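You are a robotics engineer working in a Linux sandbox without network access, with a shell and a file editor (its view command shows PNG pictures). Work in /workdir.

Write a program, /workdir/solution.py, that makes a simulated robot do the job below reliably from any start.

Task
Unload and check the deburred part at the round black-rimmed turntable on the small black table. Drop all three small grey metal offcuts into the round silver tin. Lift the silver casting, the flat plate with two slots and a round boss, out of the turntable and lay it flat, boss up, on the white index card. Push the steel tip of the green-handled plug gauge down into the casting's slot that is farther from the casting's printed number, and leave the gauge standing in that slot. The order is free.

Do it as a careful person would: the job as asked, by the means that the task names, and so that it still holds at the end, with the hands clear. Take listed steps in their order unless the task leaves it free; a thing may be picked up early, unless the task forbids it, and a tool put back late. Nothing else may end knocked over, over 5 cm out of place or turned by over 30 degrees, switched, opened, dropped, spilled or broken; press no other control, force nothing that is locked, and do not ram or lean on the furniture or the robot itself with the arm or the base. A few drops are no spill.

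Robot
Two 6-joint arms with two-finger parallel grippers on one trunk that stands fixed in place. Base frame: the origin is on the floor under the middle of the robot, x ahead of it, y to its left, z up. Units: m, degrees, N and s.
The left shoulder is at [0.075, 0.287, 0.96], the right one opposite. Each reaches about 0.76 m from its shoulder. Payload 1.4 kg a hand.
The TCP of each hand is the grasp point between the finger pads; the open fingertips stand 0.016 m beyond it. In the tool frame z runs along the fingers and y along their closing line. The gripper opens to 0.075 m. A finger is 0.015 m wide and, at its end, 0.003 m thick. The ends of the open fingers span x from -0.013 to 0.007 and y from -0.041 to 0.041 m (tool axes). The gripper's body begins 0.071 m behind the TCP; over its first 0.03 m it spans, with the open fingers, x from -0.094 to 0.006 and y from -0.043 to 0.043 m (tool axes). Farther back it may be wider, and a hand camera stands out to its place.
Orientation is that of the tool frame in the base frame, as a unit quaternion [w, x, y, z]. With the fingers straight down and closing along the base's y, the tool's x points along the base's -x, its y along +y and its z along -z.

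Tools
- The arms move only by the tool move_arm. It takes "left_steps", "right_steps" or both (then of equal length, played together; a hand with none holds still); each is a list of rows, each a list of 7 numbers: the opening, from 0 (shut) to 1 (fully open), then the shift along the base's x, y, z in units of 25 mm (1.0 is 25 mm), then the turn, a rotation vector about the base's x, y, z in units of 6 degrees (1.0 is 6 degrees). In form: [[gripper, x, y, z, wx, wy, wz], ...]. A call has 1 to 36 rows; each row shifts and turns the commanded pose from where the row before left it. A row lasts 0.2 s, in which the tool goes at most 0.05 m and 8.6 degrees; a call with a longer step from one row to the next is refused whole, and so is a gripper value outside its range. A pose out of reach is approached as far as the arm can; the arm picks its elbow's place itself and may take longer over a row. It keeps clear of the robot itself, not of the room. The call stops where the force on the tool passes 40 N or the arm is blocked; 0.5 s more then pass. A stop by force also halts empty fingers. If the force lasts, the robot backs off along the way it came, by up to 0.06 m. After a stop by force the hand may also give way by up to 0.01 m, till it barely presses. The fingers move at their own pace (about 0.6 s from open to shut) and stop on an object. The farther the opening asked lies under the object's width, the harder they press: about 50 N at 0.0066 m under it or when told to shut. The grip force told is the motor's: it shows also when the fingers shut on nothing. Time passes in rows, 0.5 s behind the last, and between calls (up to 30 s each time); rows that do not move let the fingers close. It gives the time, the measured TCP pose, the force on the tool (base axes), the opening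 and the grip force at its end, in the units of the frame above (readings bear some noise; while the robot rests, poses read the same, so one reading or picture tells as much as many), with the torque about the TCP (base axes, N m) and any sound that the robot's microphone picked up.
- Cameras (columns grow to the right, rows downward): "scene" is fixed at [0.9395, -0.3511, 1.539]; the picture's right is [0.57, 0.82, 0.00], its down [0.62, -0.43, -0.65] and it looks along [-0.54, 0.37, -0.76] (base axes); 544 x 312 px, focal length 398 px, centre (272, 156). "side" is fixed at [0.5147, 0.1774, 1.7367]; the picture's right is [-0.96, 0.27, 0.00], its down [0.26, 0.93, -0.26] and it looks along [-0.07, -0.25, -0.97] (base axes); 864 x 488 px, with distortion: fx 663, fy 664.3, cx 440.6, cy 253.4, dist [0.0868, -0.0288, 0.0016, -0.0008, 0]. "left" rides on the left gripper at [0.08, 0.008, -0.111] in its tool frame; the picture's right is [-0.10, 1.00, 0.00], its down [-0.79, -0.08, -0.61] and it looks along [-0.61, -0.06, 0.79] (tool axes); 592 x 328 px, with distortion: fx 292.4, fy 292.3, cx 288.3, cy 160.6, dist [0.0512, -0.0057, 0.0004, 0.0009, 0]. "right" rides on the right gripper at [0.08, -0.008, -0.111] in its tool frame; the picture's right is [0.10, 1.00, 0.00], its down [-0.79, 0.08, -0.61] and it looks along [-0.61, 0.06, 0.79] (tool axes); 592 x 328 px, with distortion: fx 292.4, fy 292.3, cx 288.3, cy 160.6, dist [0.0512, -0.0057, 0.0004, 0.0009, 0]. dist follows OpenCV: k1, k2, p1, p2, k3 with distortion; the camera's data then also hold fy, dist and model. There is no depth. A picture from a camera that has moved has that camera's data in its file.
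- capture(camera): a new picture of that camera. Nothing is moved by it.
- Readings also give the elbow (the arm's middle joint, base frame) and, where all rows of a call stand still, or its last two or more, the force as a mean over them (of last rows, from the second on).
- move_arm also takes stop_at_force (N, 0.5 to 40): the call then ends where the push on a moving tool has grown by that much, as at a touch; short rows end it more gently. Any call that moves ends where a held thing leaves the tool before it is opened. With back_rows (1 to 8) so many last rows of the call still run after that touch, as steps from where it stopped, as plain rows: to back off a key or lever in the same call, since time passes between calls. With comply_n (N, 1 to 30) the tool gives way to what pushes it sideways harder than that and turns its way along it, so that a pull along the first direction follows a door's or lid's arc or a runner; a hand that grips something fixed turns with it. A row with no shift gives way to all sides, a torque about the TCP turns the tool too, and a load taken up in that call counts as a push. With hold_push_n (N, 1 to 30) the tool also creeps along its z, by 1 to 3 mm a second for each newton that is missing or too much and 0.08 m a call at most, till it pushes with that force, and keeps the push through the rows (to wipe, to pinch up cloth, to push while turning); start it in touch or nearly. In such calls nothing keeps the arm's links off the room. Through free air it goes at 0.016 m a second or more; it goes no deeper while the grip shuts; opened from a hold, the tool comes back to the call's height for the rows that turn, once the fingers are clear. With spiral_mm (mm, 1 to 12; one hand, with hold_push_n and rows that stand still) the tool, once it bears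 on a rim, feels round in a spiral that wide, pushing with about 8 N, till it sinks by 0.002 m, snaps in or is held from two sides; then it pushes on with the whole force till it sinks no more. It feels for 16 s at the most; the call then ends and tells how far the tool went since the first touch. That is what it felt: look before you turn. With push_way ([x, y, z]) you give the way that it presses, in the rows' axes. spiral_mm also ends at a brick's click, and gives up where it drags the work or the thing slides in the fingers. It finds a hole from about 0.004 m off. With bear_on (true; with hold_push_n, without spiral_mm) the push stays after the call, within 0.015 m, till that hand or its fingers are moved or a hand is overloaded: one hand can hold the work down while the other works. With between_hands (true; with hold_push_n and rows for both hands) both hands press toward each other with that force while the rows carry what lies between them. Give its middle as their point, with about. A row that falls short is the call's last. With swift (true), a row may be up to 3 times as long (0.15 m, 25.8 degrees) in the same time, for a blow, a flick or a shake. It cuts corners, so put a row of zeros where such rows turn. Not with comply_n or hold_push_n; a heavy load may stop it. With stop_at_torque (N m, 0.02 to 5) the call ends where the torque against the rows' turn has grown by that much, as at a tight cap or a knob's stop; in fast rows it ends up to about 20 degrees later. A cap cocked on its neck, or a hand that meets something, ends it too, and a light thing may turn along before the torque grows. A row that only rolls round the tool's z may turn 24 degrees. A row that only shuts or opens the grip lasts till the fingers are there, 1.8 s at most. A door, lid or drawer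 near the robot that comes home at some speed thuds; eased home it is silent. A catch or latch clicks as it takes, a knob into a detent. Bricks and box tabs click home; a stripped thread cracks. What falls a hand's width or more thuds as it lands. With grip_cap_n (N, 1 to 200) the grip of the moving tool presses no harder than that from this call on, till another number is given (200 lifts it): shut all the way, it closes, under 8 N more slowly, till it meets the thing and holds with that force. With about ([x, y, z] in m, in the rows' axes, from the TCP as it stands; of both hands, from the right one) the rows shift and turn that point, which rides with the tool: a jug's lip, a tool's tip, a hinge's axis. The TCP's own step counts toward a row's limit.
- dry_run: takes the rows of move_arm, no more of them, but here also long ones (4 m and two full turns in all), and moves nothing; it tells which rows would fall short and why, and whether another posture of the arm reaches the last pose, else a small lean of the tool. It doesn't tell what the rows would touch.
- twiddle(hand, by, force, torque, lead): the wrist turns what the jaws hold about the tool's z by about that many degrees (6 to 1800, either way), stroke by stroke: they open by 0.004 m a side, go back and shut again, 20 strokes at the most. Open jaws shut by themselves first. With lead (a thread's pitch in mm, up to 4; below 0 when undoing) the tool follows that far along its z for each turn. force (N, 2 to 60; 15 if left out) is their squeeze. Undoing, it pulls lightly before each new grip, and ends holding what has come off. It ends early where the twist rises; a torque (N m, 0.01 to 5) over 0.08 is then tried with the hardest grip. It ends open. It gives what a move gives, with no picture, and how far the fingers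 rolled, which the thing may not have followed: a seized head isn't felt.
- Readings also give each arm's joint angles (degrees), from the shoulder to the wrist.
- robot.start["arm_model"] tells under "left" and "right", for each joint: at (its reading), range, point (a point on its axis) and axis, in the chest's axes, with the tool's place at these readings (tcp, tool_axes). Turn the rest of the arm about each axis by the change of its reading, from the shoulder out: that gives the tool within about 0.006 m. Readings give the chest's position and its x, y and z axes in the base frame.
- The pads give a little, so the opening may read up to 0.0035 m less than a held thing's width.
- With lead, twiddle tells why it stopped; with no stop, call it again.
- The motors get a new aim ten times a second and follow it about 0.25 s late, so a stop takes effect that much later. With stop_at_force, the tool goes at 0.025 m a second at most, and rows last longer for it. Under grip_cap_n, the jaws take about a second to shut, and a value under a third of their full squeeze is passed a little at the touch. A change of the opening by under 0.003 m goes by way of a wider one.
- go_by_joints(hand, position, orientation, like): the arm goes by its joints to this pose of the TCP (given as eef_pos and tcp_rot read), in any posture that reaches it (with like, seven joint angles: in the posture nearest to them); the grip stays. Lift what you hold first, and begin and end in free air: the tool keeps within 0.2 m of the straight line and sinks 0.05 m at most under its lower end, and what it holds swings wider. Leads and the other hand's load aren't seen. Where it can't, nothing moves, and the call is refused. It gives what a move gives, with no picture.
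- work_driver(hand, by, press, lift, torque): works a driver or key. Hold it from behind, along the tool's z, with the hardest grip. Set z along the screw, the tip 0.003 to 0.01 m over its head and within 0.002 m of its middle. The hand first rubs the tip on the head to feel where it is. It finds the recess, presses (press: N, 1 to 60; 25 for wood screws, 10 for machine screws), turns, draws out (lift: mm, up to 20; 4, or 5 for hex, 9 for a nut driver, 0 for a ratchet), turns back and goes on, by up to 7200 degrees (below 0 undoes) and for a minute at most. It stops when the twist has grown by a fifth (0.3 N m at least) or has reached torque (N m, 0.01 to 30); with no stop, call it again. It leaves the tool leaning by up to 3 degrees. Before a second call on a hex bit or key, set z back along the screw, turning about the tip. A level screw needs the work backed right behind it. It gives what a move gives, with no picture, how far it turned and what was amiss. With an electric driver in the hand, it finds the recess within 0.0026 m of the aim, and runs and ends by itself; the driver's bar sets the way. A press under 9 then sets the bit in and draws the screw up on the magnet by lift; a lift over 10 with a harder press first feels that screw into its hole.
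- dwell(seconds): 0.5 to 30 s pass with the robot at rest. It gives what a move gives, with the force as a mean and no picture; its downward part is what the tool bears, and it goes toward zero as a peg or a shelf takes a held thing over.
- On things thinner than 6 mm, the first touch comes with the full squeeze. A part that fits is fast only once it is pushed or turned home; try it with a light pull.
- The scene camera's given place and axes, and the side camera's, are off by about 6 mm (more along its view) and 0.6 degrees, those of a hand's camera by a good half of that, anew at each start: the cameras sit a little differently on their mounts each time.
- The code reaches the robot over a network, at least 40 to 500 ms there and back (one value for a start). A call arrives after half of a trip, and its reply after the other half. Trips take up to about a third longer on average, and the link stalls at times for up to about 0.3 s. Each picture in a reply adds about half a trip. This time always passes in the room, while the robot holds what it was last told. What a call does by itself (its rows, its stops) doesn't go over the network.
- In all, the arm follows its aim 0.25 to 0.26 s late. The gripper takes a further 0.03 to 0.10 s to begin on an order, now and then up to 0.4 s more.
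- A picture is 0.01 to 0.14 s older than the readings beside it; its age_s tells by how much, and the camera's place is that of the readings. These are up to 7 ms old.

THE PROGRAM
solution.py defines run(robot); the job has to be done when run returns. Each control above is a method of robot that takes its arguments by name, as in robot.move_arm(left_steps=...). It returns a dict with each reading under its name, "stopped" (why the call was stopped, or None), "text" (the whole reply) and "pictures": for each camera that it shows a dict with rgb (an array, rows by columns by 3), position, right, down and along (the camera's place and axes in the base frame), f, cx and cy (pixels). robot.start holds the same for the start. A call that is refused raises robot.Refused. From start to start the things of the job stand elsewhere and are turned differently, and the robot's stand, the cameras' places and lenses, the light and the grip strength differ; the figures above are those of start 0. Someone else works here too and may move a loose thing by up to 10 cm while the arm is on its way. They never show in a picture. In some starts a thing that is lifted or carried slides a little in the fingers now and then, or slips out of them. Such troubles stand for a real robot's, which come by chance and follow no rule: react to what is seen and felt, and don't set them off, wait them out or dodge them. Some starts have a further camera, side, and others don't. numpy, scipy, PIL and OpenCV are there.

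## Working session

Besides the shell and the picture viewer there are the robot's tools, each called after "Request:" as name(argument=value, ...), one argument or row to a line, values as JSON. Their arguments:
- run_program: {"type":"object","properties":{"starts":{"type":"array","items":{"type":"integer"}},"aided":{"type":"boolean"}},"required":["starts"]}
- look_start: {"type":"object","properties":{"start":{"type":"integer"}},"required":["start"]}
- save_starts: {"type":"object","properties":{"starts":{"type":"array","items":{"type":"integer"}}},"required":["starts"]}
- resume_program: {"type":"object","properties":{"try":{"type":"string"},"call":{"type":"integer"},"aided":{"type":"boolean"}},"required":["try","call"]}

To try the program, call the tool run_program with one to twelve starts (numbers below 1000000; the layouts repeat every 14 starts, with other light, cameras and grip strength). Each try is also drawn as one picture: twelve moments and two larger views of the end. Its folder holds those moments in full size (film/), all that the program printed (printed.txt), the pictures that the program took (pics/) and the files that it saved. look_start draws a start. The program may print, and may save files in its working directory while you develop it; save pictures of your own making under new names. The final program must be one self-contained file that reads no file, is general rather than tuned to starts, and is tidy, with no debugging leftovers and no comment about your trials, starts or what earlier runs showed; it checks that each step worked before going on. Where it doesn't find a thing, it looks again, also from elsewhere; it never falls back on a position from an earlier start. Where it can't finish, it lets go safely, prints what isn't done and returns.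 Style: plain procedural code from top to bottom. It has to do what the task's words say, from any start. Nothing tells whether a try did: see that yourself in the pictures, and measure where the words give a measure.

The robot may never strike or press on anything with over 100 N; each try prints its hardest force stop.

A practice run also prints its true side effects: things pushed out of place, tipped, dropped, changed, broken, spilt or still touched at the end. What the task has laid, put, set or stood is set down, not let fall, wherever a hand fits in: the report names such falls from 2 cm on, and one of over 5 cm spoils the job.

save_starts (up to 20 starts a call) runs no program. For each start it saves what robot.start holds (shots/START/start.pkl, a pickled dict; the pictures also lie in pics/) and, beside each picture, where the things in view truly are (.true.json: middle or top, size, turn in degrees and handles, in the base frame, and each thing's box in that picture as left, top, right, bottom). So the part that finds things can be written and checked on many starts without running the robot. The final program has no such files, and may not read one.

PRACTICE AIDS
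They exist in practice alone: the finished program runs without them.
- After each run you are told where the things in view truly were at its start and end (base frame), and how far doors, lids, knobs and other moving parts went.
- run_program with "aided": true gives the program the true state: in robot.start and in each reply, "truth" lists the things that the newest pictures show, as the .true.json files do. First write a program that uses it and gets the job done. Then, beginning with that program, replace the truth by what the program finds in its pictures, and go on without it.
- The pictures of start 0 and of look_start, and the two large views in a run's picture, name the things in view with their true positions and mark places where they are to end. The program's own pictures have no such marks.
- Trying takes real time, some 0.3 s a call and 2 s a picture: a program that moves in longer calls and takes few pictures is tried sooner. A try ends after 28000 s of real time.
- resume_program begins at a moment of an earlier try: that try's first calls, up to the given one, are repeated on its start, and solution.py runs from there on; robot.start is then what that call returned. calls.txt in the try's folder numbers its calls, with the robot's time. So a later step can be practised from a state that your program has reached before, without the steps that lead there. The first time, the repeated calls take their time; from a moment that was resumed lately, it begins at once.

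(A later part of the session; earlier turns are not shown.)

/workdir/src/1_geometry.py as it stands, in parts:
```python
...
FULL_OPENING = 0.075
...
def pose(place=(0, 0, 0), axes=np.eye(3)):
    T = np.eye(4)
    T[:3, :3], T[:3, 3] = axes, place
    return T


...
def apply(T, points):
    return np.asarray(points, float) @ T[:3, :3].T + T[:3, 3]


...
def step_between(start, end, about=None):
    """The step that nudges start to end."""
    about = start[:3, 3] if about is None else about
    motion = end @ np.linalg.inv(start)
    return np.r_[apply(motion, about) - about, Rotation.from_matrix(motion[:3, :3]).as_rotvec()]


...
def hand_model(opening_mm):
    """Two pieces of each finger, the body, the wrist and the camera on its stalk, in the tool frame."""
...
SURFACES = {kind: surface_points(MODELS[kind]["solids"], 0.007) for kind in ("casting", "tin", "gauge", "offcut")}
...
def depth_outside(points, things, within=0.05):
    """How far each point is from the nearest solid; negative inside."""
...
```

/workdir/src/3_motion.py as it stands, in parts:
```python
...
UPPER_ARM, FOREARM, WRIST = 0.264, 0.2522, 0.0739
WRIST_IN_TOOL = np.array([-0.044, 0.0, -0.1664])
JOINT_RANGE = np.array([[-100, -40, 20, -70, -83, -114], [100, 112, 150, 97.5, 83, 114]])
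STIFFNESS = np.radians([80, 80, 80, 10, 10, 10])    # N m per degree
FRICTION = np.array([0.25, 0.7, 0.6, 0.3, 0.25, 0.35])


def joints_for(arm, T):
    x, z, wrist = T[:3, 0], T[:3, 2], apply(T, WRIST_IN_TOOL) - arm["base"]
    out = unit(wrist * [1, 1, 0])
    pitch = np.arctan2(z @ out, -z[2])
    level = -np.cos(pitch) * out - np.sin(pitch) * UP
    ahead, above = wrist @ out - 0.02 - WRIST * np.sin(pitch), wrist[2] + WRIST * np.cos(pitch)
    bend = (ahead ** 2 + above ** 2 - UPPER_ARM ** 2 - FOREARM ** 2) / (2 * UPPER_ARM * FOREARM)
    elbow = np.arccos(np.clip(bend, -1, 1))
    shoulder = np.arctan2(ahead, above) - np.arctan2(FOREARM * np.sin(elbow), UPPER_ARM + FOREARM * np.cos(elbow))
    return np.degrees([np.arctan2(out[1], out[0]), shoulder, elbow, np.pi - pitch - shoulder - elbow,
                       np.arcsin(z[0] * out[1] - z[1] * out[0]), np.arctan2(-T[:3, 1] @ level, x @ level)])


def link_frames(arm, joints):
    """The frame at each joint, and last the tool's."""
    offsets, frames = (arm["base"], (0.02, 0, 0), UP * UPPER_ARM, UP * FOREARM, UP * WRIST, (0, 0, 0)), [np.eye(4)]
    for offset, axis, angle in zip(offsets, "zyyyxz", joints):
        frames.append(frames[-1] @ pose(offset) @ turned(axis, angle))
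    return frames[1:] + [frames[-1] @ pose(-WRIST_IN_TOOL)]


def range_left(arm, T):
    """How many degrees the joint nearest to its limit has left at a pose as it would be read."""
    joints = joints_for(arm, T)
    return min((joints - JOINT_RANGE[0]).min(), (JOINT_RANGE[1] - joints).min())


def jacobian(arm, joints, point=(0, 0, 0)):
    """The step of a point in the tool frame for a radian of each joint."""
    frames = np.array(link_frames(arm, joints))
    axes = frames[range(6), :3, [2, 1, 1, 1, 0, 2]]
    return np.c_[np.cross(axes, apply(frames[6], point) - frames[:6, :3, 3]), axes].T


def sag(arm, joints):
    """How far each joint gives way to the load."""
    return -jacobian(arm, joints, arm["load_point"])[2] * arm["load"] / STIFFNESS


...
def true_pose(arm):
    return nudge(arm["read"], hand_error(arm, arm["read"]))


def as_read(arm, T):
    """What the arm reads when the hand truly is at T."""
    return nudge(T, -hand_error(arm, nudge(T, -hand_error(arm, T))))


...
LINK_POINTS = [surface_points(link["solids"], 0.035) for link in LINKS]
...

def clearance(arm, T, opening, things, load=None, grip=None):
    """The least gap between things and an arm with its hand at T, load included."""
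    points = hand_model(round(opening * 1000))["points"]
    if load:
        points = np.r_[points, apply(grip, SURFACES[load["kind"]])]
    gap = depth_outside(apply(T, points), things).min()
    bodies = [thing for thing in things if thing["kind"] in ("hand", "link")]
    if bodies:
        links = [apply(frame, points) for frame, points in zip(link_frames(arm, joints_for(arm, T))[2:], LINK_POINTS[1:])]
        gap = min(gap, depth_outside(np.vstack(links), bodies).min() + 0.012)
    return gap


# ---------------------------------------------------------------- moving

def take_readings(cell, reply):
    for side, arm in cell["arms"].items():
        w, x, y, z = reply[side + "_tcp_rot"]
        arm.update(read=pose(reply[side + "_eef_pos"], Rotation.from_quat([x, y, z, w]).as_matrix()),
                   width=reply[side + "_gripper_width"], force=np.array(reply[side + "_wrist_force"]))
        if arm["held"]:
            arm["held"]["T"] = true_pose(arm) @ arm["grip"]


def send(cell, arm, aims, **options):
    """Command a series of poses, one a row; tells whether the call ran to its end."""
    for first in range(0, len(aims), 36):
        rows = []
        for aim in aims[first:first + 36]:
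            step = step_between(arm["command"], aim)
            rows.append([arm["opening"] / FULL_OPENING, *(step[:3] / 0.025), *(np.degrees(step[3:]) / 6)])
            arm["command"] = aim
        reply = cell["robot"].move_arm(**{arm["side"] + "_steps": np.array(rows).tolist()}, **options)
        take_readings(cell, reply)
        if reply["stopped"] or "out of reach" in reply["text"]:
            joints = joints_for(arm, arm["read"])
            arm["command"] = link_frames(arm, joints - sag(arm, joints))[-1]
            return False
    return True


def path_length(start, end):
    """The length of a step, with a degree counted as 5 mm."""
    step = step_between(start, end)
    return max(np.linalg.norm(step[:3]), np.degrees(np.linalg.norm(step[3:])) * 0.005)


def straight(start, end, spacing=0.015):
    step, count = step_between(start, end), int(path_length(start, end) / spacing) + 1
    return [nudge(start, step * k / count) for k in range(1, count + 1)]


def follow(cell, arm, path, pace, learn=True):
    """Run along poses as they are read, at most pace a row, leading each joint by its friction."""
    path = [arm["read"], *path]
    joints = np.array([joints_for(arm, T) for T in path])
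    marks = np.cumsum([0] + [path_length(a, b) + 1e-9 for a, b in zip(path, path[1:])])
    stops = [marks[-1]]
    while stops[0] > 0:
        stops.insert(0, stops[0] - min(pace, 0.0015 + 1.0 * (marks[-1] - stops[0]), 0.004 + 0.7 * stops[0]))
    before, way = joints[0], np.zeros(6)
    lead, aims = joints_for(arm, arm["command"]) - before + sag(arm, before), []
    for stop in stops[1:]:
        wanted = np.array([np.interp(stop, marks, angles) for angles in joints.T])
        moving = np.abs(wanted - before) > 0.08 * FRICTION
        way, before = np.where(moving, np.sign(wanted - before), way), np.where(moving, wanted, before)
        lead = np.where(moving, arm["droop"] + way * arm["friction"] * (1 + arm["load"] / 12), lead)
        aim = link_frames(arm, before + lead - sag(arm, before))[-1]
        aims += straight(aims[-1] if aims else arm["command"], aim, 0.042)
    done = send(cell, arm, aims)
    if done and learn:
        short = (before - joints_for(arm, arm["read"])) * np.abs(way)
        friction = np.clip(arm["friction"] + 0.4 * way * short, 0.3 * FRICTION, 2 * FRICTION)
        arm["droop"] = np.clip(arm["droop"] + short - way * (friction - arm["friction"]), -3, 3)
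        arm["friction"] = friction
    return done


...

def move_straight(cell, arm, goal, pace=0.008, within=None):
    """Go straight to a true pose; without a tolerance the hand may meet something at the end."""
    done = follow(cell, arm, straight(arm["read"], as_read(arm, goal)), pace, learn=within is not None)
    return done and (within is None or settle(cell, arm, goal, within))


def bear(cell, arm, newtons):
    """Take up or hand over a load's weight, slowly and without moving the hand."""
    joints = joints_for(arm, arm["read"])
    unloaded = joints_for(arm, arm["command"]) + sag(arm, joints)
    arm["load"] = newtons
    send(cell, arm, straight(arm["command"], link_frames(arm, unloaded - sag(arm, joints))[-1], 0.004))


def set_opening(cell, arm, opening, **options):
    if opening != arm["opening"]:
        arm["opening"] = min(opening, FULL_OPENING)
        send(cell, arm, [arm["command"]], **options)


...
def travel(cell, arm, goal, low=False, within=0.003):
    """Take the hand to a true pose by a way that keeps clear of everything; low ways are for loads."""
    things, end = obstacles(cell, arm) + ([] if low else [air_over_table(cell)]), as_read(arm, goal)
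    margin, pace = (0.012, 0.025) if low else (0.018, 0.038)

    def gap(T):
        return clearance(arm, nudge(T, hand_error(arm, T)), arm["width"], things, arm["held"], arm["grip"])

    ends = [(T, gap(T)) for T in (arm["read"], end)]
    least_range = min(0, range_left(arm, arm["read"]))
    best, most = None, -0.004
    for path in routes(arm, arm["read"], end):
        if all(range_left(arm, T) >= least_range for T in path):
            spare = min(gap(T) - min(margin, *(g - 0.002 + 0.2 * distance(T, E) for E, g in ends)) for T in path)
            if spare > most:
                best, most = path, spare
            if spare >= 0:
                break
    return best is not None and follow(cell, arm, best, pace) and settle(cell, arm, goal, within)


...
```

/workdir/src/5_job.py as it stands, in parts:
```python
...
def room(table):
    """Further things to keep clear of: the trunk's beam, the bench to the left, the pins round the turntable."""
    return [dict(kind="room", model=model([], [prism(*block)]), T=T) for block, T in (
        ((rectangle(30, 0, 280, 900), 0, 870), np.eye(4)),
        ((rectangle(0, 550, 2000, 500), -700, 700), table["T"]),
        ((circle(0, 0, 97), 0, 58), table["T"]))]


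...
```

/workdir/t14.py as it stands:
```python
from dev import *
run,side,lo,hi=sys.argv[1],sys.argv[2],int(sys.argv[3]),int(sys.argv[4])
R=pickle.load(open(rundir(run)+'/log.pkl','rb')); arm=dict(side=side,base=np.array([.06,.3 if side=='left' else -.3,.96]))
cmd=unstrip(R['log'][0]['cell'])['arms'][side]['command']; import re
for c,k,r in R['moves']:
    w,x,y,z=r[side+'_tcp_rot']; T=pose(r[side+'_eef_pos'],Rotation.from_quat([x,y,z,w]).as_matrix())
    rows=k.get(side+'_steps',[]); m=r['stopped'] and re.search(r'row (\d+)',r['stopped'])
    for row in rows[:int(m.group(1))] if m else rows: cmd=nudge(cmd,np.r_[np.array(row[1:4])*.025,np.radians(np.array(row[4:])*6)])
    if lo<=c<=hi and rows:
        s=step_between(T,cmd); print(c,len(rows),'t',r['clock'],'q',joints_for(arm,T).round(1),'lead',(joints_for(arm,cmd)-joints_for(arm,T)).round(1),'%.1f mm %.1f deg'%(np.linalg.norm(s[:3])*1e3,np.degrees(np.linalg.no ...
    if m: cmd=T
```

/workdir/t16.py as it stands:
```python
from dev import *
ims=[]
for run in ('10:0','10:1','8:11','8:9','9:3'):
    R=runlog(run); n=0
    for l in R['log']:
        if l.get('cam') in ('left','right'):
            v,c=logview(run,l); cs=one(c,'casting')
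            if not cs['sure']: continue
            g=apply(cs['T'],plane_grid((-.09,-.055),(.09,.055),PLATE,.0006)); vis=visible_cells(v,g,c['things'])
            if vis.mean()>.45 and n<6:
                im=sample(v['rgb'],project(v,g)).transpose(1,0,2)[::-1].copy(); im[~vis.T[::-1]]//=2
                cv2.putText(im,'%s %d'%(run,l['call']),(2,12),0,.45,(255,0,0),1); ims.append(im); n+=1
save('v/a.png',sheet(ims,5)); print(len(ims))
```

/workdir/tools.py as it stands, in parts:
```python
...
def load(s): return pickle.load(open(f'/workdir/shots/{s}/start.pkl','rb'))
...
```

View /workdir/v/a.png

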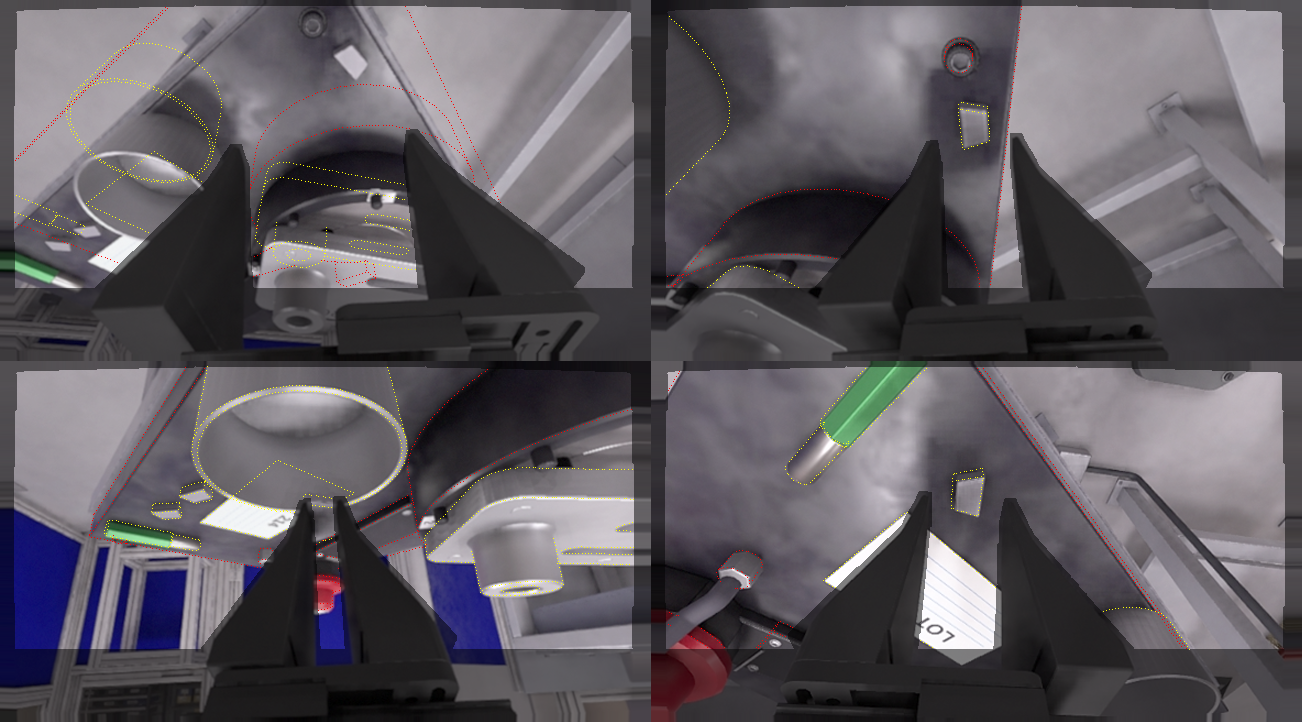

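```bash
cd /workdir && sed -i "s/,'9:3')/,'8:1')/" t16.py && python3 t16.py
```

```text
23
```

View /workdir/v/a.png

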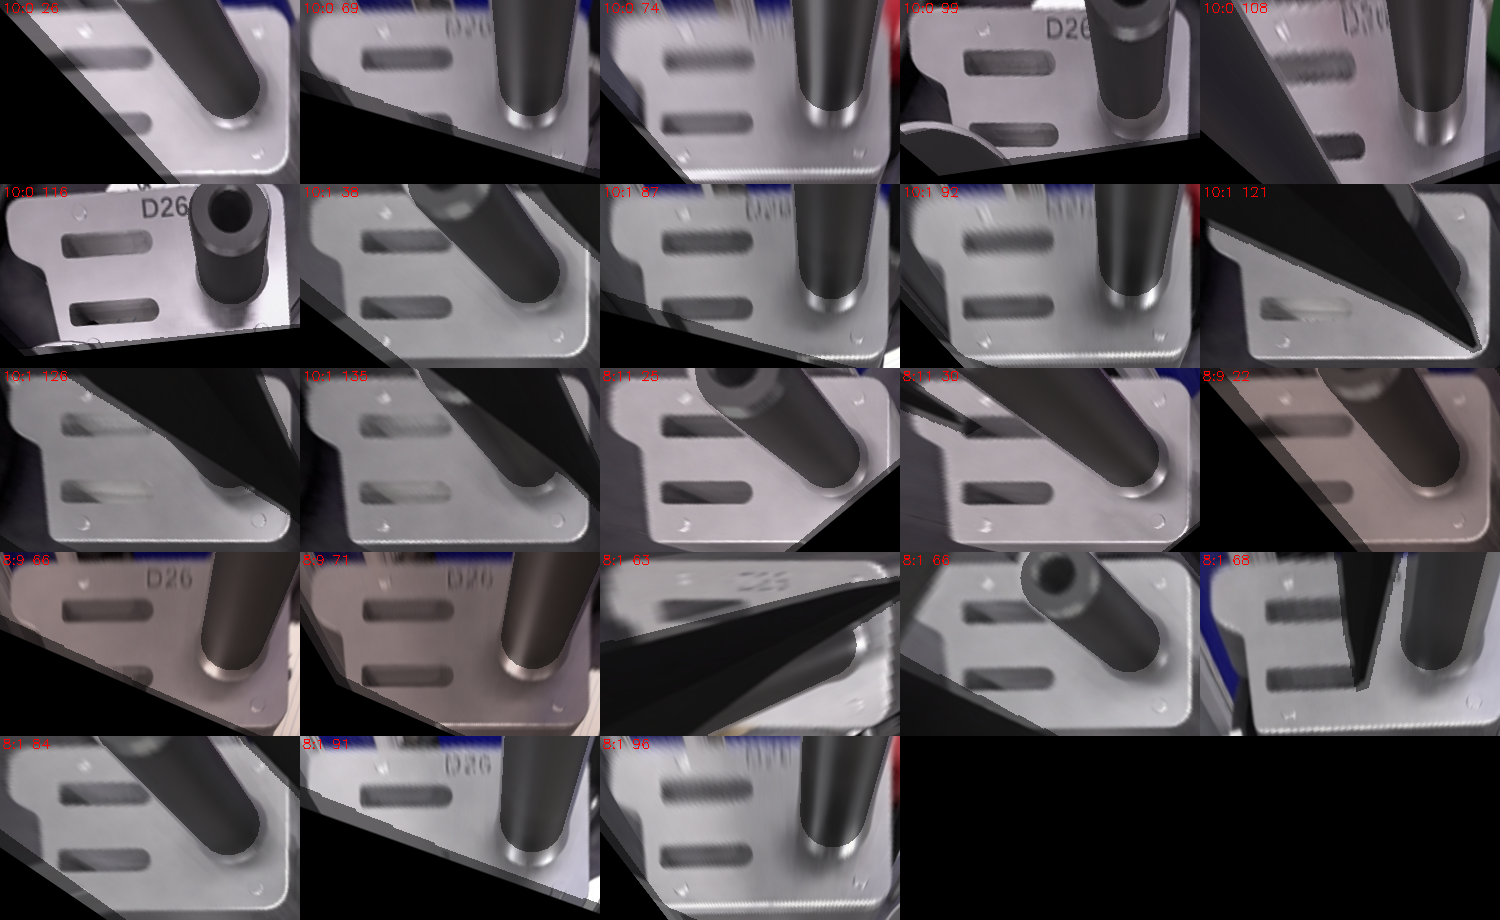

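```bash
cd /workdir && grep -v "stops so far: [0-9]*$" runs/010_start1/dbg.txt | cut -c1-220 | sed -n '/>> stand_gauge/,$p' | head -50; python3 t14.py 10:1 right 120 170
```

```text
[118]  >> stand_gauge
[118]   plan_gauge_grasp 0.0s [inf, None]
[118]   plan_gauge_turn 8.3s ['right', '[-41.   0.  20.] az 0 lean 78 side 0', '[ 593. -205.  747.] az -45 lean -90 side 0']
[118]   >> turn_gauge
[119]    travel left True n 1 to [270. 271. 980.] miss [2.4 1.6 2.2] [ 0.3 -1.2  0.1] F [ 3.4 -1.   0.4] w 59.9
[120]      travel right True n 1 to [ 552. -175.  798.] miss [ 0.2 -0.7  0.7] [ 0.2 -0.1  0.3] F [-6.8 -1.7  0.6] w 74.7
[121]      view right e [-1.2  2.1 -1.7] [ 0.6  1.6 -2.4] d [ 0.2  0.2 -0. ] [-0.3 -0.2 -0.3]  tab 0.74/343 cas 0.84/224 tin 0.46/5 car 0.27/6 gau 0.69/98
[125]      move_straight right True n 1 to [ 554. -175.  778.] miss [2.1 0.4 0.4] [ 0.4 -0.1 -0.1] F [-0.5  0.2  1.2] w 36.1
[126]      view right e [-1.4  3.  -1.7] [ 0.5  1.7 -2.3] d [-0.2  1.  -0.1] [-0.1  0.1  0.1]  tab 0.74/279 cas 0.75/237 car 0.41/7 gau 0.64/105
[132]      move_straight right False n 6 to [ 556. -175.  758.] miss [5.1 1.3 2.7] [ 0.5 -1.1  0.3] F [ 2.   1.6 -0.9] w 36.1
[133]      move_straight right True n 1 to [ 557. -175.  800.] miss [-1.9  0.7 -5. ] [-0.2  0.6 -0. ] F [ 1.4  0.4 -1.6] w 36.1
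[133]     approach -> False
[133]    take gauge False w 36.1 err[-0.5 -0.1 -0.2] yaw -176/-85.0 tilt 90.0/90 F [ 1.4  0.4 -1.6]
[133]   turn_gauge -> None
[133]   plan_gauge_grasp 0.0s [inf, None]
[133]   plan_gauge_turn 14.7s ['right', '[-38.   0.  29.] az 0 lean 66 side 0', '[ 594. -206.  747.] az -45 lean -90 side 0']
[133]   >> turn_gauge
[134]      travel right True n 1 to [ 546. -176.  798.] miss [-0.6 -0.7 -3.5] [-0.3  0.9 -0. ] F [ 5.1  1.6 -1. ] w 36.1
[135]      view right e [-1.5  2.1 -3.4] [ 0.8  1.7 -2.1] d [ 0.4 -0.5 -0.6] [ 0.1  0.  -0. ]  tab 0.73/363 cas 0.80/237 car 0.31/7 gau 0.65/93
[138]      move_straight right True n 1 to [ 551. -175.  778.] miss [-3.1 -0.8 -1.8] [-0.2  0.1 -0.2] F [-3.6 -0.6  1.9] w 36.1
[139]      view right e [-1.4  1.9 -2.8] [ 0.8  1.8 -2. ] d [ 0.2 -0.3  0.6] [ 0.   0.1 -0. ]  tab 0.70/364 cas 0.76/228 car 0.16/7 gau 0.63/94
[140]      move_straight right True n 1 to [ 554. -175.  758.] miss [ 0.4 -0.4  0.1] [ 0.2  0.  -0.2] F [-6.6 -2.4 -0.5] w 36.1
[140]     approach -> True
[141]    take gauge True w 14.8 err[-0.6  0.7 -0.2] yaw -176/-85.0 tilt 90.0/90 F [-4.8 -1.2  1.3]
[142]    move_straight right True n 1 to [ 555. -175.  778.] miss [-0.9 -1.1 -0.2] [-0.1  0.4  0. ] F [-0.3 -0.5 -3.1] w 14.8
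[144]    travel right True n 2 to [ 561. -174.  778.] miss [-0.1  0.3  2.8] [-0.1 -0.  -0.1] F [ 3.2  1.8 -3. ] w 14.8
[145]    view right e [-1.2  0.8 -3.3] [ 0.8  1.6 -2.1] d [-0.2 -0.3 -0.9] [-0.   0.1 -0.2]  tab 0.66/303 cas 0.90/231 gau 0.57/77
[146]    move_straight right True n 1 to [ 561. -174.  758.] miss [0.7 0.5 0.5] [-0.  -0.   0.1] F [-0.1 -1.4  1.7] w 14.8
[149]    move_straight right True n 1 to [ 556. -167.  798.] miss [1.3 1.3 1.5] [ 0.3 -0.5  0. ] F [-4.9 -2.9 -2.3] w 35.6
[150]    view right e [-0.8  0.7 -2.8] [ 0.9  1.5 -2. ] d [ 0.3 -0.1  0.5] [ 0. -0.  0.]  tab 0.66/315 cas 0.76/227 gau 0.32/96
[150]   turn_gauge -> None
[150]  stand_gauge -> None
[151]  travel right True n 1 to [ 270. -420.  980.] miss [-0.  -1.9  3. ] [-0.8 -1.  -0. ] F [-3.4  2.9 -2. ] w 35.6
[151]  clock 378s real 1078s cpu 122s
120 13 t 307.9 q [14.2 59.4 42.1 64.8  2.3  5.7] lead [ 0.2  0.8 -0.9  0.7  0.5  0.4] 3.6 mm 0.8 deg F [-6.8, -1.7, 0.6] None
124 1 t 312.5 q [14.3 59.6 41.7 65.4  2.6  5.6] lead [ 0.1  0.6 -0.4  0.2  0.2  0.5] 3.6 mm 0.6 deg F [-6.3, -1.7, 0.6] None
125 4 t 314.2 q [14.  62.2 41.4 62.8  2.   6.9] lead [ 0.   0.4  0.7 -0.5  0.   0.4] 7.1 mm 0.7 deg F [-0.5, 0.2, 1.2] None
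127 5 t 317.9 q [14.  63.9 43.1 59.9  2.4  6.5] lead [-0.1  0.6  0.2 -0.5  0.4 -0.3] 6.5 mm 0.5 deg F [-2.2, -1.5, 1.4] None
128 2 t 319.2 q [13.9 64.4 41.7 59.8  2.3  6.5] lead [-0.2  0.3  0.1 -0.5 -0.1 -0.2] 3.1 mm 0.1 deg F [-7.4, -0.4, 0.3] None
129 2 t 320.6 q [13.9 64.1 42.5 58.9  2.3  6.6] lead [-0.2 -0.9  0.5  0.4 -0.1  0.3] 5.5 mm 0.5 deg F [8.3, 1.5, 0.5] None
130 3 t 322.1 q [13.9 63.6 43.5 59.4  2.3  6.6] lead [-0.2 -0.4 -0.4  1.1 -0.2 -0.3] 5.5 mm 0.3 deg F [4.1, 1.4, -0.6] None
131 2 t 323.5 q [13.9 63.8 43.  60.3  2.3  6.6] lead [-0.2  0.6 -1.2  0.7 -0.3 -0.3] 1.9 mm 0.3 deg F [-1.7, -1.1, 0.3] None
132 2 t 324.9 q [13.8 63.9 42.3 59.1  1.9  6.3] lead [-0.1  0.8 -0.9  0.6 -0.   0. ] 2.6 mm 0.4 deg F [2.0, 1.6, -0.9] None
133 6 t 327.1 q [14.1 60.1 41.6 64.4  2.1  6.4] lead [ 0.1 -1.  -0.9  0.8  0.2 -0.1] 12.7 mm 1.1 deg F [1.4, 0.4, -1.6] None
134 6 t 345.2 q [14.7 47.1 67.6 40.9  4.3  6.8] lead [ 0.3 -1.3  0.6 -0.5  0.3  0.4] 8.7 mm 1.2 deg F [5.1, 1.6, -1.0] None
138 4 t 350.3 q [14.8 48.8 69.3 36.8  4.4  6.7] lead [ 0.2  0.9 -0.4 -0.  -0.2 -0.4] 5.7 mm 0.8 deg F [-3.6, -0.6, 1.9] None
140 5 t 354.1 q [14.7 52.1 67.7 34.7  4.2  7. ] lead [-0.1  0.8 -0.8 -0.1 -0.1  0.2] 4.1 mm 0.2 deg F [-6.6, -2.4, -0.5] None
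141 1 t 355.5 q [14.7 52.3 67.5 34.8  4.3  6.9] lead [-0.1  0.7 -0.6 -0.2 -0.2  0.3] 3.5 mm 0.4 deg F [-4.8, -1.2, 1.3] None
142 5 t 357.4 q [14.6 50.2 66.3 38.6  4.3  6.7] lead [-0.  -1.3 -0.6  0.1 -0.2 -0.3] 16.0 mm 1.8 deg F [-0.3, -0.5, -3.1] None
143 14 t 361.4 q [17.  57.8 51.5 57.1 21.6 57.5] lead [ 0.2  0.6 -1.1  0.7  0.5  0.4] 2.1 mm 0.4 deg F [-4.4, -2.6, 1.2] None
144 3 t 363.0 q [17.1 57.4 50.8 58.2 22.  57.9] lead [ 0.2 -1.2 -0.9  0.1  0.3  0.2] 16.5 mm 2.0 deg F [3.2, 1.8, -3.0] None
146 6 t 366.9 q [17.1 59.4 51.9 54.6 21.8 57.5] lead [-0.1  0.5  0.1 -0.4 -0.2 -0.2] 4.7 mm 0.4 deg F [-0.1, -1.4, 1.7] None
147 1 t 368.1 q [17.1 59.4 51.9 54.6 21.8 57.5] lead [-0.1  0.5  0.1 -0.4 -0.2 -0.2] 4.7 mm 0.4 deg F [-0.6, 0.0, 1.6] None
148 1 t 369.4 q [17.1 59.5 52.  54.6 21.8 57.6] lead [-0.   0.5  0.  -0.3 -0.2 -0.3] 4.3 mm 0.5 deg F [1.2, 0.7, 1.2] None
149 6 t 371.6 q [18.  54.7 51.3 59.9 21.9 58.6] lead [ 0.2 -0.9 -1.1  0.7  0.4  0.1] 14.0 mm 1.4 deg F [-4.9, -2.9, -2.3] None
151 16 t 377.9 q [-26.3   0.5  89.3  87.5   1.2 -28.6] lead [ 0.1 -0.2 -0.9  0.5  0.1  0. ] 5.0 mm 0.6 deg F [-3.4, 2.9, -2.0] None
```

```bash
cd /workdir && cat t13.py; cat tools.py
```

```text
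from dev import *
def P(*a): pass
for s in [int(x) for x in sys.argv[1:]] or range(14):
    cell=fake_cell(s); casting=one(cell,'casting'); t0=time.time(); places=casting_places(cell)
    arm,T=plan_casting_grasp(cell,places); grip=np.linalg.inv(T)@casting['T']; t1=time.time()
    c,(H,)=plan_casting_place(arm,grip,places,low_obstacles(cell,arm,casting)); t2=time.time()
    print(s); 0 and print('start',s,'%.1fs %.1fs'%(t1-t0,t2-t1),arm['side'],pose_txt(T),'-> %.1f'%c,pose_txt(H),'off',((H@grip)[:2,3]-one(cell,'card')['T'][:2,3])*1e3)
    casting['T']=flat_pose(*(H@grip)[:3,3],heading((H@grip)[:3,0])); t0=time.time()
    grips=standing_grips(cell); gauge=one(cell,'gauge'); things={side:low_obstacles(cell,a,gauge) for side,a in cell['arms'].items()}
    0 and print('   grips %.1fs'%(time.time()-t0),[(round(c,1),a['side'][0],round(np.degrees(np.arctan2(-g[0,2],-g[2,2])))) for c,a,g in grips]); t0=time.time()
    t0=time.time(); c,plan=plan_gauge_grasp(cell,gauge['T'],grips,things)
    if 0: print('   direct',c,plan[0]['side'],pose_txt(gauge['T']@np.linalg.inv(plan[1]))); lying=gauge['T']
    else:
        arm,grip,lying=plan_gauge_turn(cell,grips,things)
        print('   turn %.1fs'%(time.time()-t0),arm['side'],pose_txt(gauge['T']@np.linalg.inv(grip)),'->',pose_txt(lying@np.linalg.inv(grip)),'handle end',(apply(np.linalg.inv(one(cell,'table')['T'])@lying,UP*.085)[:2]*1e3).round(),'tip az',round(heading(-lying[:3,2])))
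    c,(arm,grip)=plan_gauge_grasp(cell,lying,grips,things); T=lying@np.linalg.inv(grip)
    c2,(H,)=plan_insertion(cell,arm,grip,things[arm['side']])
    print('   pick %.1f'%c,arm['side'],pose_txt(T),joints_for(arm,T).round(),'insert %.1f'%c2,pose_txt(H),joints_for(arm,H).round())
import pickle, json, glob, numpy as np, cv2
def load(s): return pickle.load(open(f'/workdir/shots/{s}/start.pkl','rb'))
def truth(s):
    T={}
    out=[]
    for f in sorted(glob.glob(f'/workdir/shots/{s}/pics/*.true.json')):
        for t in json.load(open(f))['things']:
            k=(t['name'],tuple(t.get('centre',t.get('top'))))
            if k not in T: T[k]=t; out.append(t)
    return out
def sheet(ims,cols):
    h=max(i.shape[0] for i in ims); w=max(i.shape[1] for i in ims)
    rows=(len(ims)+cols-1)//cols
    S=np.zeros((rows*h,cols*w,3),np.uint8)
    for k,i in enumerate(ims):
        if i.ndim==2: i=np.dstack([i]*3)
        S[k//cols*h:k//cols*h+i.shape[0],k%cols*w:k%cols*w+i.shape[1]]=i
    return S
def save(n,rgb): cv2.imwrite(n,np.ascontiguousarray(rgb[...,::-1]) if rgb.ndim==3 else rgb)
from scipy.spatial.transform import Rotation as Rot
class Cam:
    def __init__(s,p):
        R=np.array([p['right'],p['down'],p['along']],float).T
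        u,_,vt=np.linalg.svd(R); s.R=u@vt; s.p=np.array(p['position'],float)
        s.f=np.array([p['f'],p.get('fy',p['f'])]); s.c=np.array([p['cx'],p['cy']]); s.k=np.array(p.get('dist',np.zeros(5)),float); s.rgb=p.get('rgb')
    def proj(s,X):
        Y=(np.asarray(X,float)-s.p)@s.R; z=np.maximum(Y[...,2],1e-3); x=Y[...,0]/z; y=Y[...,1]/z
        r=np.minimum(x*x+y*y,3); k=s.k; g=1+k[0]*r+k[1]*r*r+k[4]*r**3
        return np.stack([x*g+2*k[2]*x*y+k[3]*(r+2*x*x),y*g+k[2]*(r+2*y*y)+2*k[3]*x*y],-1)*s.f+s.c-OFF
    def ray(s,uv):
        K=np.array([[s.f[0],0,s.c[0]-OFF],[0,s.f[1],s.c[1]-OFF],[0,0,1]])
        n=cv2.undistortPoints(np.array(uv,float).reshape(-1,1,2),K,s.k).reshape(-1,2)
        d=np.c_[n,np.ones(len(n))]@s.R.T; return d/np.linalg.norm(d,axis=1)[:,None]
    def hit(s,uv,z):
        d=s.ray(uv); return s.p+d*((z-s.p[2])/d[:,2])[:,None]
OFF=0.5
def ortho(cam,o,ex,ey,nx,ny,res):
    u,v=np.meshgrid(np.arange(nx),np.arange(ny))
    X=np.array(o)+u[...,None]*res*np.array(ex)+v[...,None]*res*np.array(ey)
    m=cam.proj(X).astype(np.float32)
    return cv2.remap(cam.rgb,m[...,0],m[...,1],cv2.INTER_CUBIC)
def up(a,k): return cv2.resize(a,None,fx=k,fy=k,interpolation=cv2.INTER_CUBIC)
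def gam(a,g=.6): return (255*(a/255.)**g).astype(np.uint8)
def rd(path):
    p=json.load(open(path+'.json')); p['rgb']=cv2.imread(path+'.png')[...,::-1].copy(); return p
```

```bash
cd /workdir && cp -r src src_ctx3 && python3 - <<'E'
import re
p='src/3_motion.py'; s=open(p).read()

a=s.index('def joints_for'); b=s.index('def link_frames')
s=s[:a]+'''def joints_for(arm, T):
    """The joint angles for a pose, or for each of a stack of poses."""
    x, y, z, place = np.moveaxis(T[..., :3, :], (-1, -2), (0, 1))
    wrist = (place + x * WRIST_IN_TOOL[0] + z * WRIST_IN_TOOL[2]).T - arm["base"]
    base = np.arctan2(wrist[..., 1], wrist[..., 0])
    cos, sin = np.cos(base), np.sin(base)
    pitch = np.arctan2(z[0] * cos + z[1] * sin, -z[2])
    level = -np.array([np.cos(pitch) * cos, np.cos(pitch) * sin, np.sin(pitch)])
    ahead = np.hypot(wrist[..., 0], wrist[..., 1]) - 0.02 - WRIST * np.sin(pitch)
    above = wrist[..., 2] + WRIST * np.cos(pitch)
    bend = (ahead ** 2 + above ** 2 - UPPER_ARM ** 2 - FOREARM ** 2) / (2 * UPPER_ARM * FOREARM)
    elbow = np.arccos(np.clip(bend, -1, 1))
    shoulder = np.arctan2(ahead, above) - np.arctan2(FOREARM * np.sin(elbow), UPPER_ARM + FOREARM * np.cos(elbow))
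    swing = np.arcsin(np.clip(z[0] * sin - z[1] * cos, -1, 1))
    roll = np.arctan2(-(y * level).sum(0), (x * level).sum(0))
    return np.degrees([base, shoulder, elbow, np.pi - pitch - shoulder - elbow, swing, roll]).T


'''+s[b:]
s=s.replace('''    return min((joints - JOINT_RANGE[0]).min(), (JOINT_RANGE[1] - joints).min())''','''    return np.minimum(joints - JOINT_RANGE[0], JOINT_RANGE[1] - joints).min(-1)''')

a=s.index('def clearance'); b=s.index('# ---------------------------------------------------------------- moving')
s=s[:a]+'''def clearance(arm, T, opening, things, load=None, grip=None):
    """The least gap between things and an arm with its hand at T, load included; the other arm gets more room."""
    points = hand_model(round(opening * 1000))["points"]
    if load:
        points = np.r_[points, apply(grip, SURFACES[load["kind"]])]
    gap = depth_outside(apply(T, points), things).min()
    bodies = [thing for thing in things if thing["kind"] in ("hand", "link")]
    if bodies:
        frames = link_frames(arm, joints_for(arm, T))
        links = np.vstack([apply(frame, points) for frame, points in zip(frames[2:], LINK_POINTS[1:])])
        gap = min(gap, depth_outside(links, bodies, 0.07).min() - 0.015)
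    return gap


'''+s[b:]

a=s.index('def take_readings'); b=s.index('def path_length')
s=s[:a]+'''def take_readings(cell, reply):
    """Note the arms' readings; fingers that have closed much further have lost what they held."""
    for side, arm in cell["arms"].items():
        w, x, y, z = reply[side + "_tcp_rot"]
        arm.update(read=pose(reply[side + "_eef_pos"], Rotation.from_quat([x, y, z, w]).as_matrix()),
                   width=reply[side + "_gripper_width"], force=np.array(reply[side + "_wrist_force"]))
        if arm["held"] and arm["width"] < GRIP_WIDTHS[arm["held"]["kind"]][0]:
            arm.update(held=None, load=0)
        if arm["held"]:
            arm["held"]["T"] = true_pose(arm) @ arm["grip"]


def leading(arm, share):
    """The command that bears a share of the load's weight with the hand where it is."""
    joints = joints_for(arm, arm["read"])
    return link_frames(arm, joints - share * sag(arm, joints))[-1]


def share_borne(arm):
    """How much of the load's weight the present command bears."""
    height = arm["read"][2, 3]
    return (arm["command"][2, 3] - height) / max(leading(arm, 1)[2, 3] - height, 0.001)


def send(cell, arm, aims, **options):
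    """Command a series of poses, one a row; tells whether the call ran to its end."""
    for first in range(0, len(aims), 36):
        rows = []
        for aim in aims[first:first + 36]:
            step = step_between(arm["command"], aim)
            rows.append([arm["opening"] / FULL_OPENING, *(step[:3] / 0.025), *(np.degrees(step[3:]) / 6)])
            arm["command"] = aim
        reply = cell["robot"].move_arm(**{arm["side"] + "_steps": np.array(rows).tolist()}, **options)
        take_readings(cell, reply)
        if reply["stopped"]:
            # The pose at the stop becomes the command, and a load then pulls the hand down from it.
            take_readings(cell, cell["robot"].dwell(seconds=0.5))
            arm["command"] = leading(arm, np.clip(share_borne(arm) - 1, 0, 0.85))
            return False
        if "out of reach" in reply["text"]:
            arm["command"] = leading(arm, 1)
            return False
    return True


'''+s[b:]

a=s.index('def follow'); b=s.index('def move_straight')
s=s[:a]+'''def bear(cell, arm, share):
    """Take up or hand over a share of the load's weight, slowly and without moving the hand."""
    send(cell, arm, straight(arm["command"], leading(arm, share), 0.006))


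def follow(cell, arm, path, pace, learn=True):
    """Run along poses as they are read, at most pace a row, leading each joint by its friction and sag.

    A hand that falls much farther behind its command in one call counts as blocked. So most of a load's
    weight is taken up first, and under load the lead for friction is taken back at the end.
    """
    if arm["load"] and share_borne(arm) < 0.6:
        bear(cell, arm, 0.8)
    path = [arm["read"], *path]
    joints = joints_for(arm, np.array(path))
    marks = np.cumsum([0] + [path_length(a, b) + 1e-9 for a, b in zip(path, path[1:])])
    stops = [marks[-1]]
    while stops[0] > 0:
        stops.insert(0, stops[0] - min(pace, 0.0015 + marks[-1] - stops[0], 0.004 + 0.7 * stops[0]))
    reached, way, aims = joints[0], np.zeros(6), [arm["command"]]
    lead = joints_for(arm, arm["command"]) - reached + sag(arm, reached)
    for stop in stops[1:]:
        wanted = np.array([np.interp(stop, marks, angles) for angles in joints.T])
        moving = np.abs(wanted - reached) > 0.08 * FRICTION
        way, reached = np.where(moving, np.sign(wanted - reached), way), np.where(moving, wanted, reached)
        lead = np.where(moving, way * arm["friction"] * (1 + arm["load"] / 12), lead)
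        aims += straight(aims[-1], link_frames(arm, reached + lead - sag(arm, reached))[-1], 0.042)
    if arm["load"]:
        aims += [aims[-1], link_frames(arm, reached + 0.2 * lead - sag(arm, reached))[-1]]
    done = send(cell, arm, aims[1:])
    arm["way"] = np.where(way, way, arm["way"])
    if done and learn:
        short = np.clip(reached - joints_for(arm, arm["read"]), -3, 3) * np.abs(way)
        friction = np.clip(arm["friction"] + 0.4 * way * short, 0.3 * FRICTION, 2 * FRICTION)
        drift = short - way * (friction - arm["friction"])
        arm.update(friction=friction, command=link_frames(arm, joints_for(arm, arm["command"]) - drift)[-1])
    return done


MISS_WEIGHTS = np.array([1, 1, 1, 0.05, 0.05, 0.05])


def correction(arm, miss):
    """The pose that makes up for a miss with few joints, since each may overshoot, most if it turns back."""
    joints, options = joints_for(arm, arm["read"]), []
    effects = np.radians(jacobian(arm, joints)) * MISS_WEIGHTS[:, None]
    for used in list(product((0, 1), repeat=6))[1:]:
        change = np.linalg.lstsq(effects * used, miss, rcond=1e-6)[0]
        doubt = FRICTION * np.where(change * arm["way"] < 0, 0.25, 0.08) * used + 0.1 * np.abs(change)
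        options.append((((effects @ change - miss) ** 2).sum() + ((effects * doubt) ** 2).sum(), change))
    return link_frames(arm, joints + min(options, key=lambda option: option[0])[1])[-1]


def settle(cell, arm, goal, within):
    """Close in on a true pose through free air until the readings agree; fails if it stays well off."""
    aim = as_read(arm, goal)
    for tries_left in range(6, -1, -1):
        miss = step_between(arm["read"], aim) * MISS_WEIGHTS
        if np.linalg.norm(miss) < within or not tries_left or not follow(cell, arm, [correction(arm, miss)], 0.005):
            break
    return np.linalg.norm(miss) < within + 0.004


'''+s[b:]
a=s.index('def bear(cell, arm, newtons)'); b=s.index('def set_opening')
s=s[:a]+s[b:]
s=s.replace('''def set_opening(cell, arm, opening, **options):
    if opening != arm["opening"]:
        arm["opening"] = min(opening, FULL_OPENING)
        send(cell, arm, [arm["command"]], **options)''','''def set_opening(cell, arm, opening):
    if opening != arm["opening"]:
        arm["opening"] = opening
        send(cell, arm, [arm["command"]])''')
s=s.replace('''FRICTION = np.array([0.25, 0.7, 0.6, 0.3, 0.25, 0.35])
''','''FRICTION = np.array([0.25, 0.7, 0.6, 0.3, 0.25, 0.35])
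GRIP_WIDTHS = dict(offcut=(0.004, 0.025), casting=(0.02, 0.045), gauge=(0.008, 0.02))
''')
s=s.replace('''        if all(range_left(arm, T) >= least_range for T in path):''','''        if range_left(arm, np.array(path)).min() >= least_range:''')
open(p,'w').write(s)
E
python3 - <<'E'
exec(open('/workdir/src_ctx3/1_geometry.py').read()+open('/workdir/src_ctx3/3_motion.py').read())
old=joints_for
exec(open('/workdir/src/3_motion.py').read())
arm=dict(base=np.array([.06,.3,.96])); r=np.random.default_rng(0)
Ts=np.array([link_frames(arm,r.uniform(*JOINT_RANGE))[-1] for _ in range(500)])
print(np.abs(np.array([old(arm,T) for T in Ts])-joints_for(arm,Ts)).max(), np.abs(old(arm,Ts[0])-joints_for(arm,Ts[0])).max())
import time
for f in (old,joints_for):
    t=time.time(); [f(arm,T) for T in Ts]; print((time.time()-t)/500*1e6,'us')
E
```

```text
1.5205614545266144e-12 1.5543122344752192e-15
140.1824951171875 us
176.7263412475586 us
```

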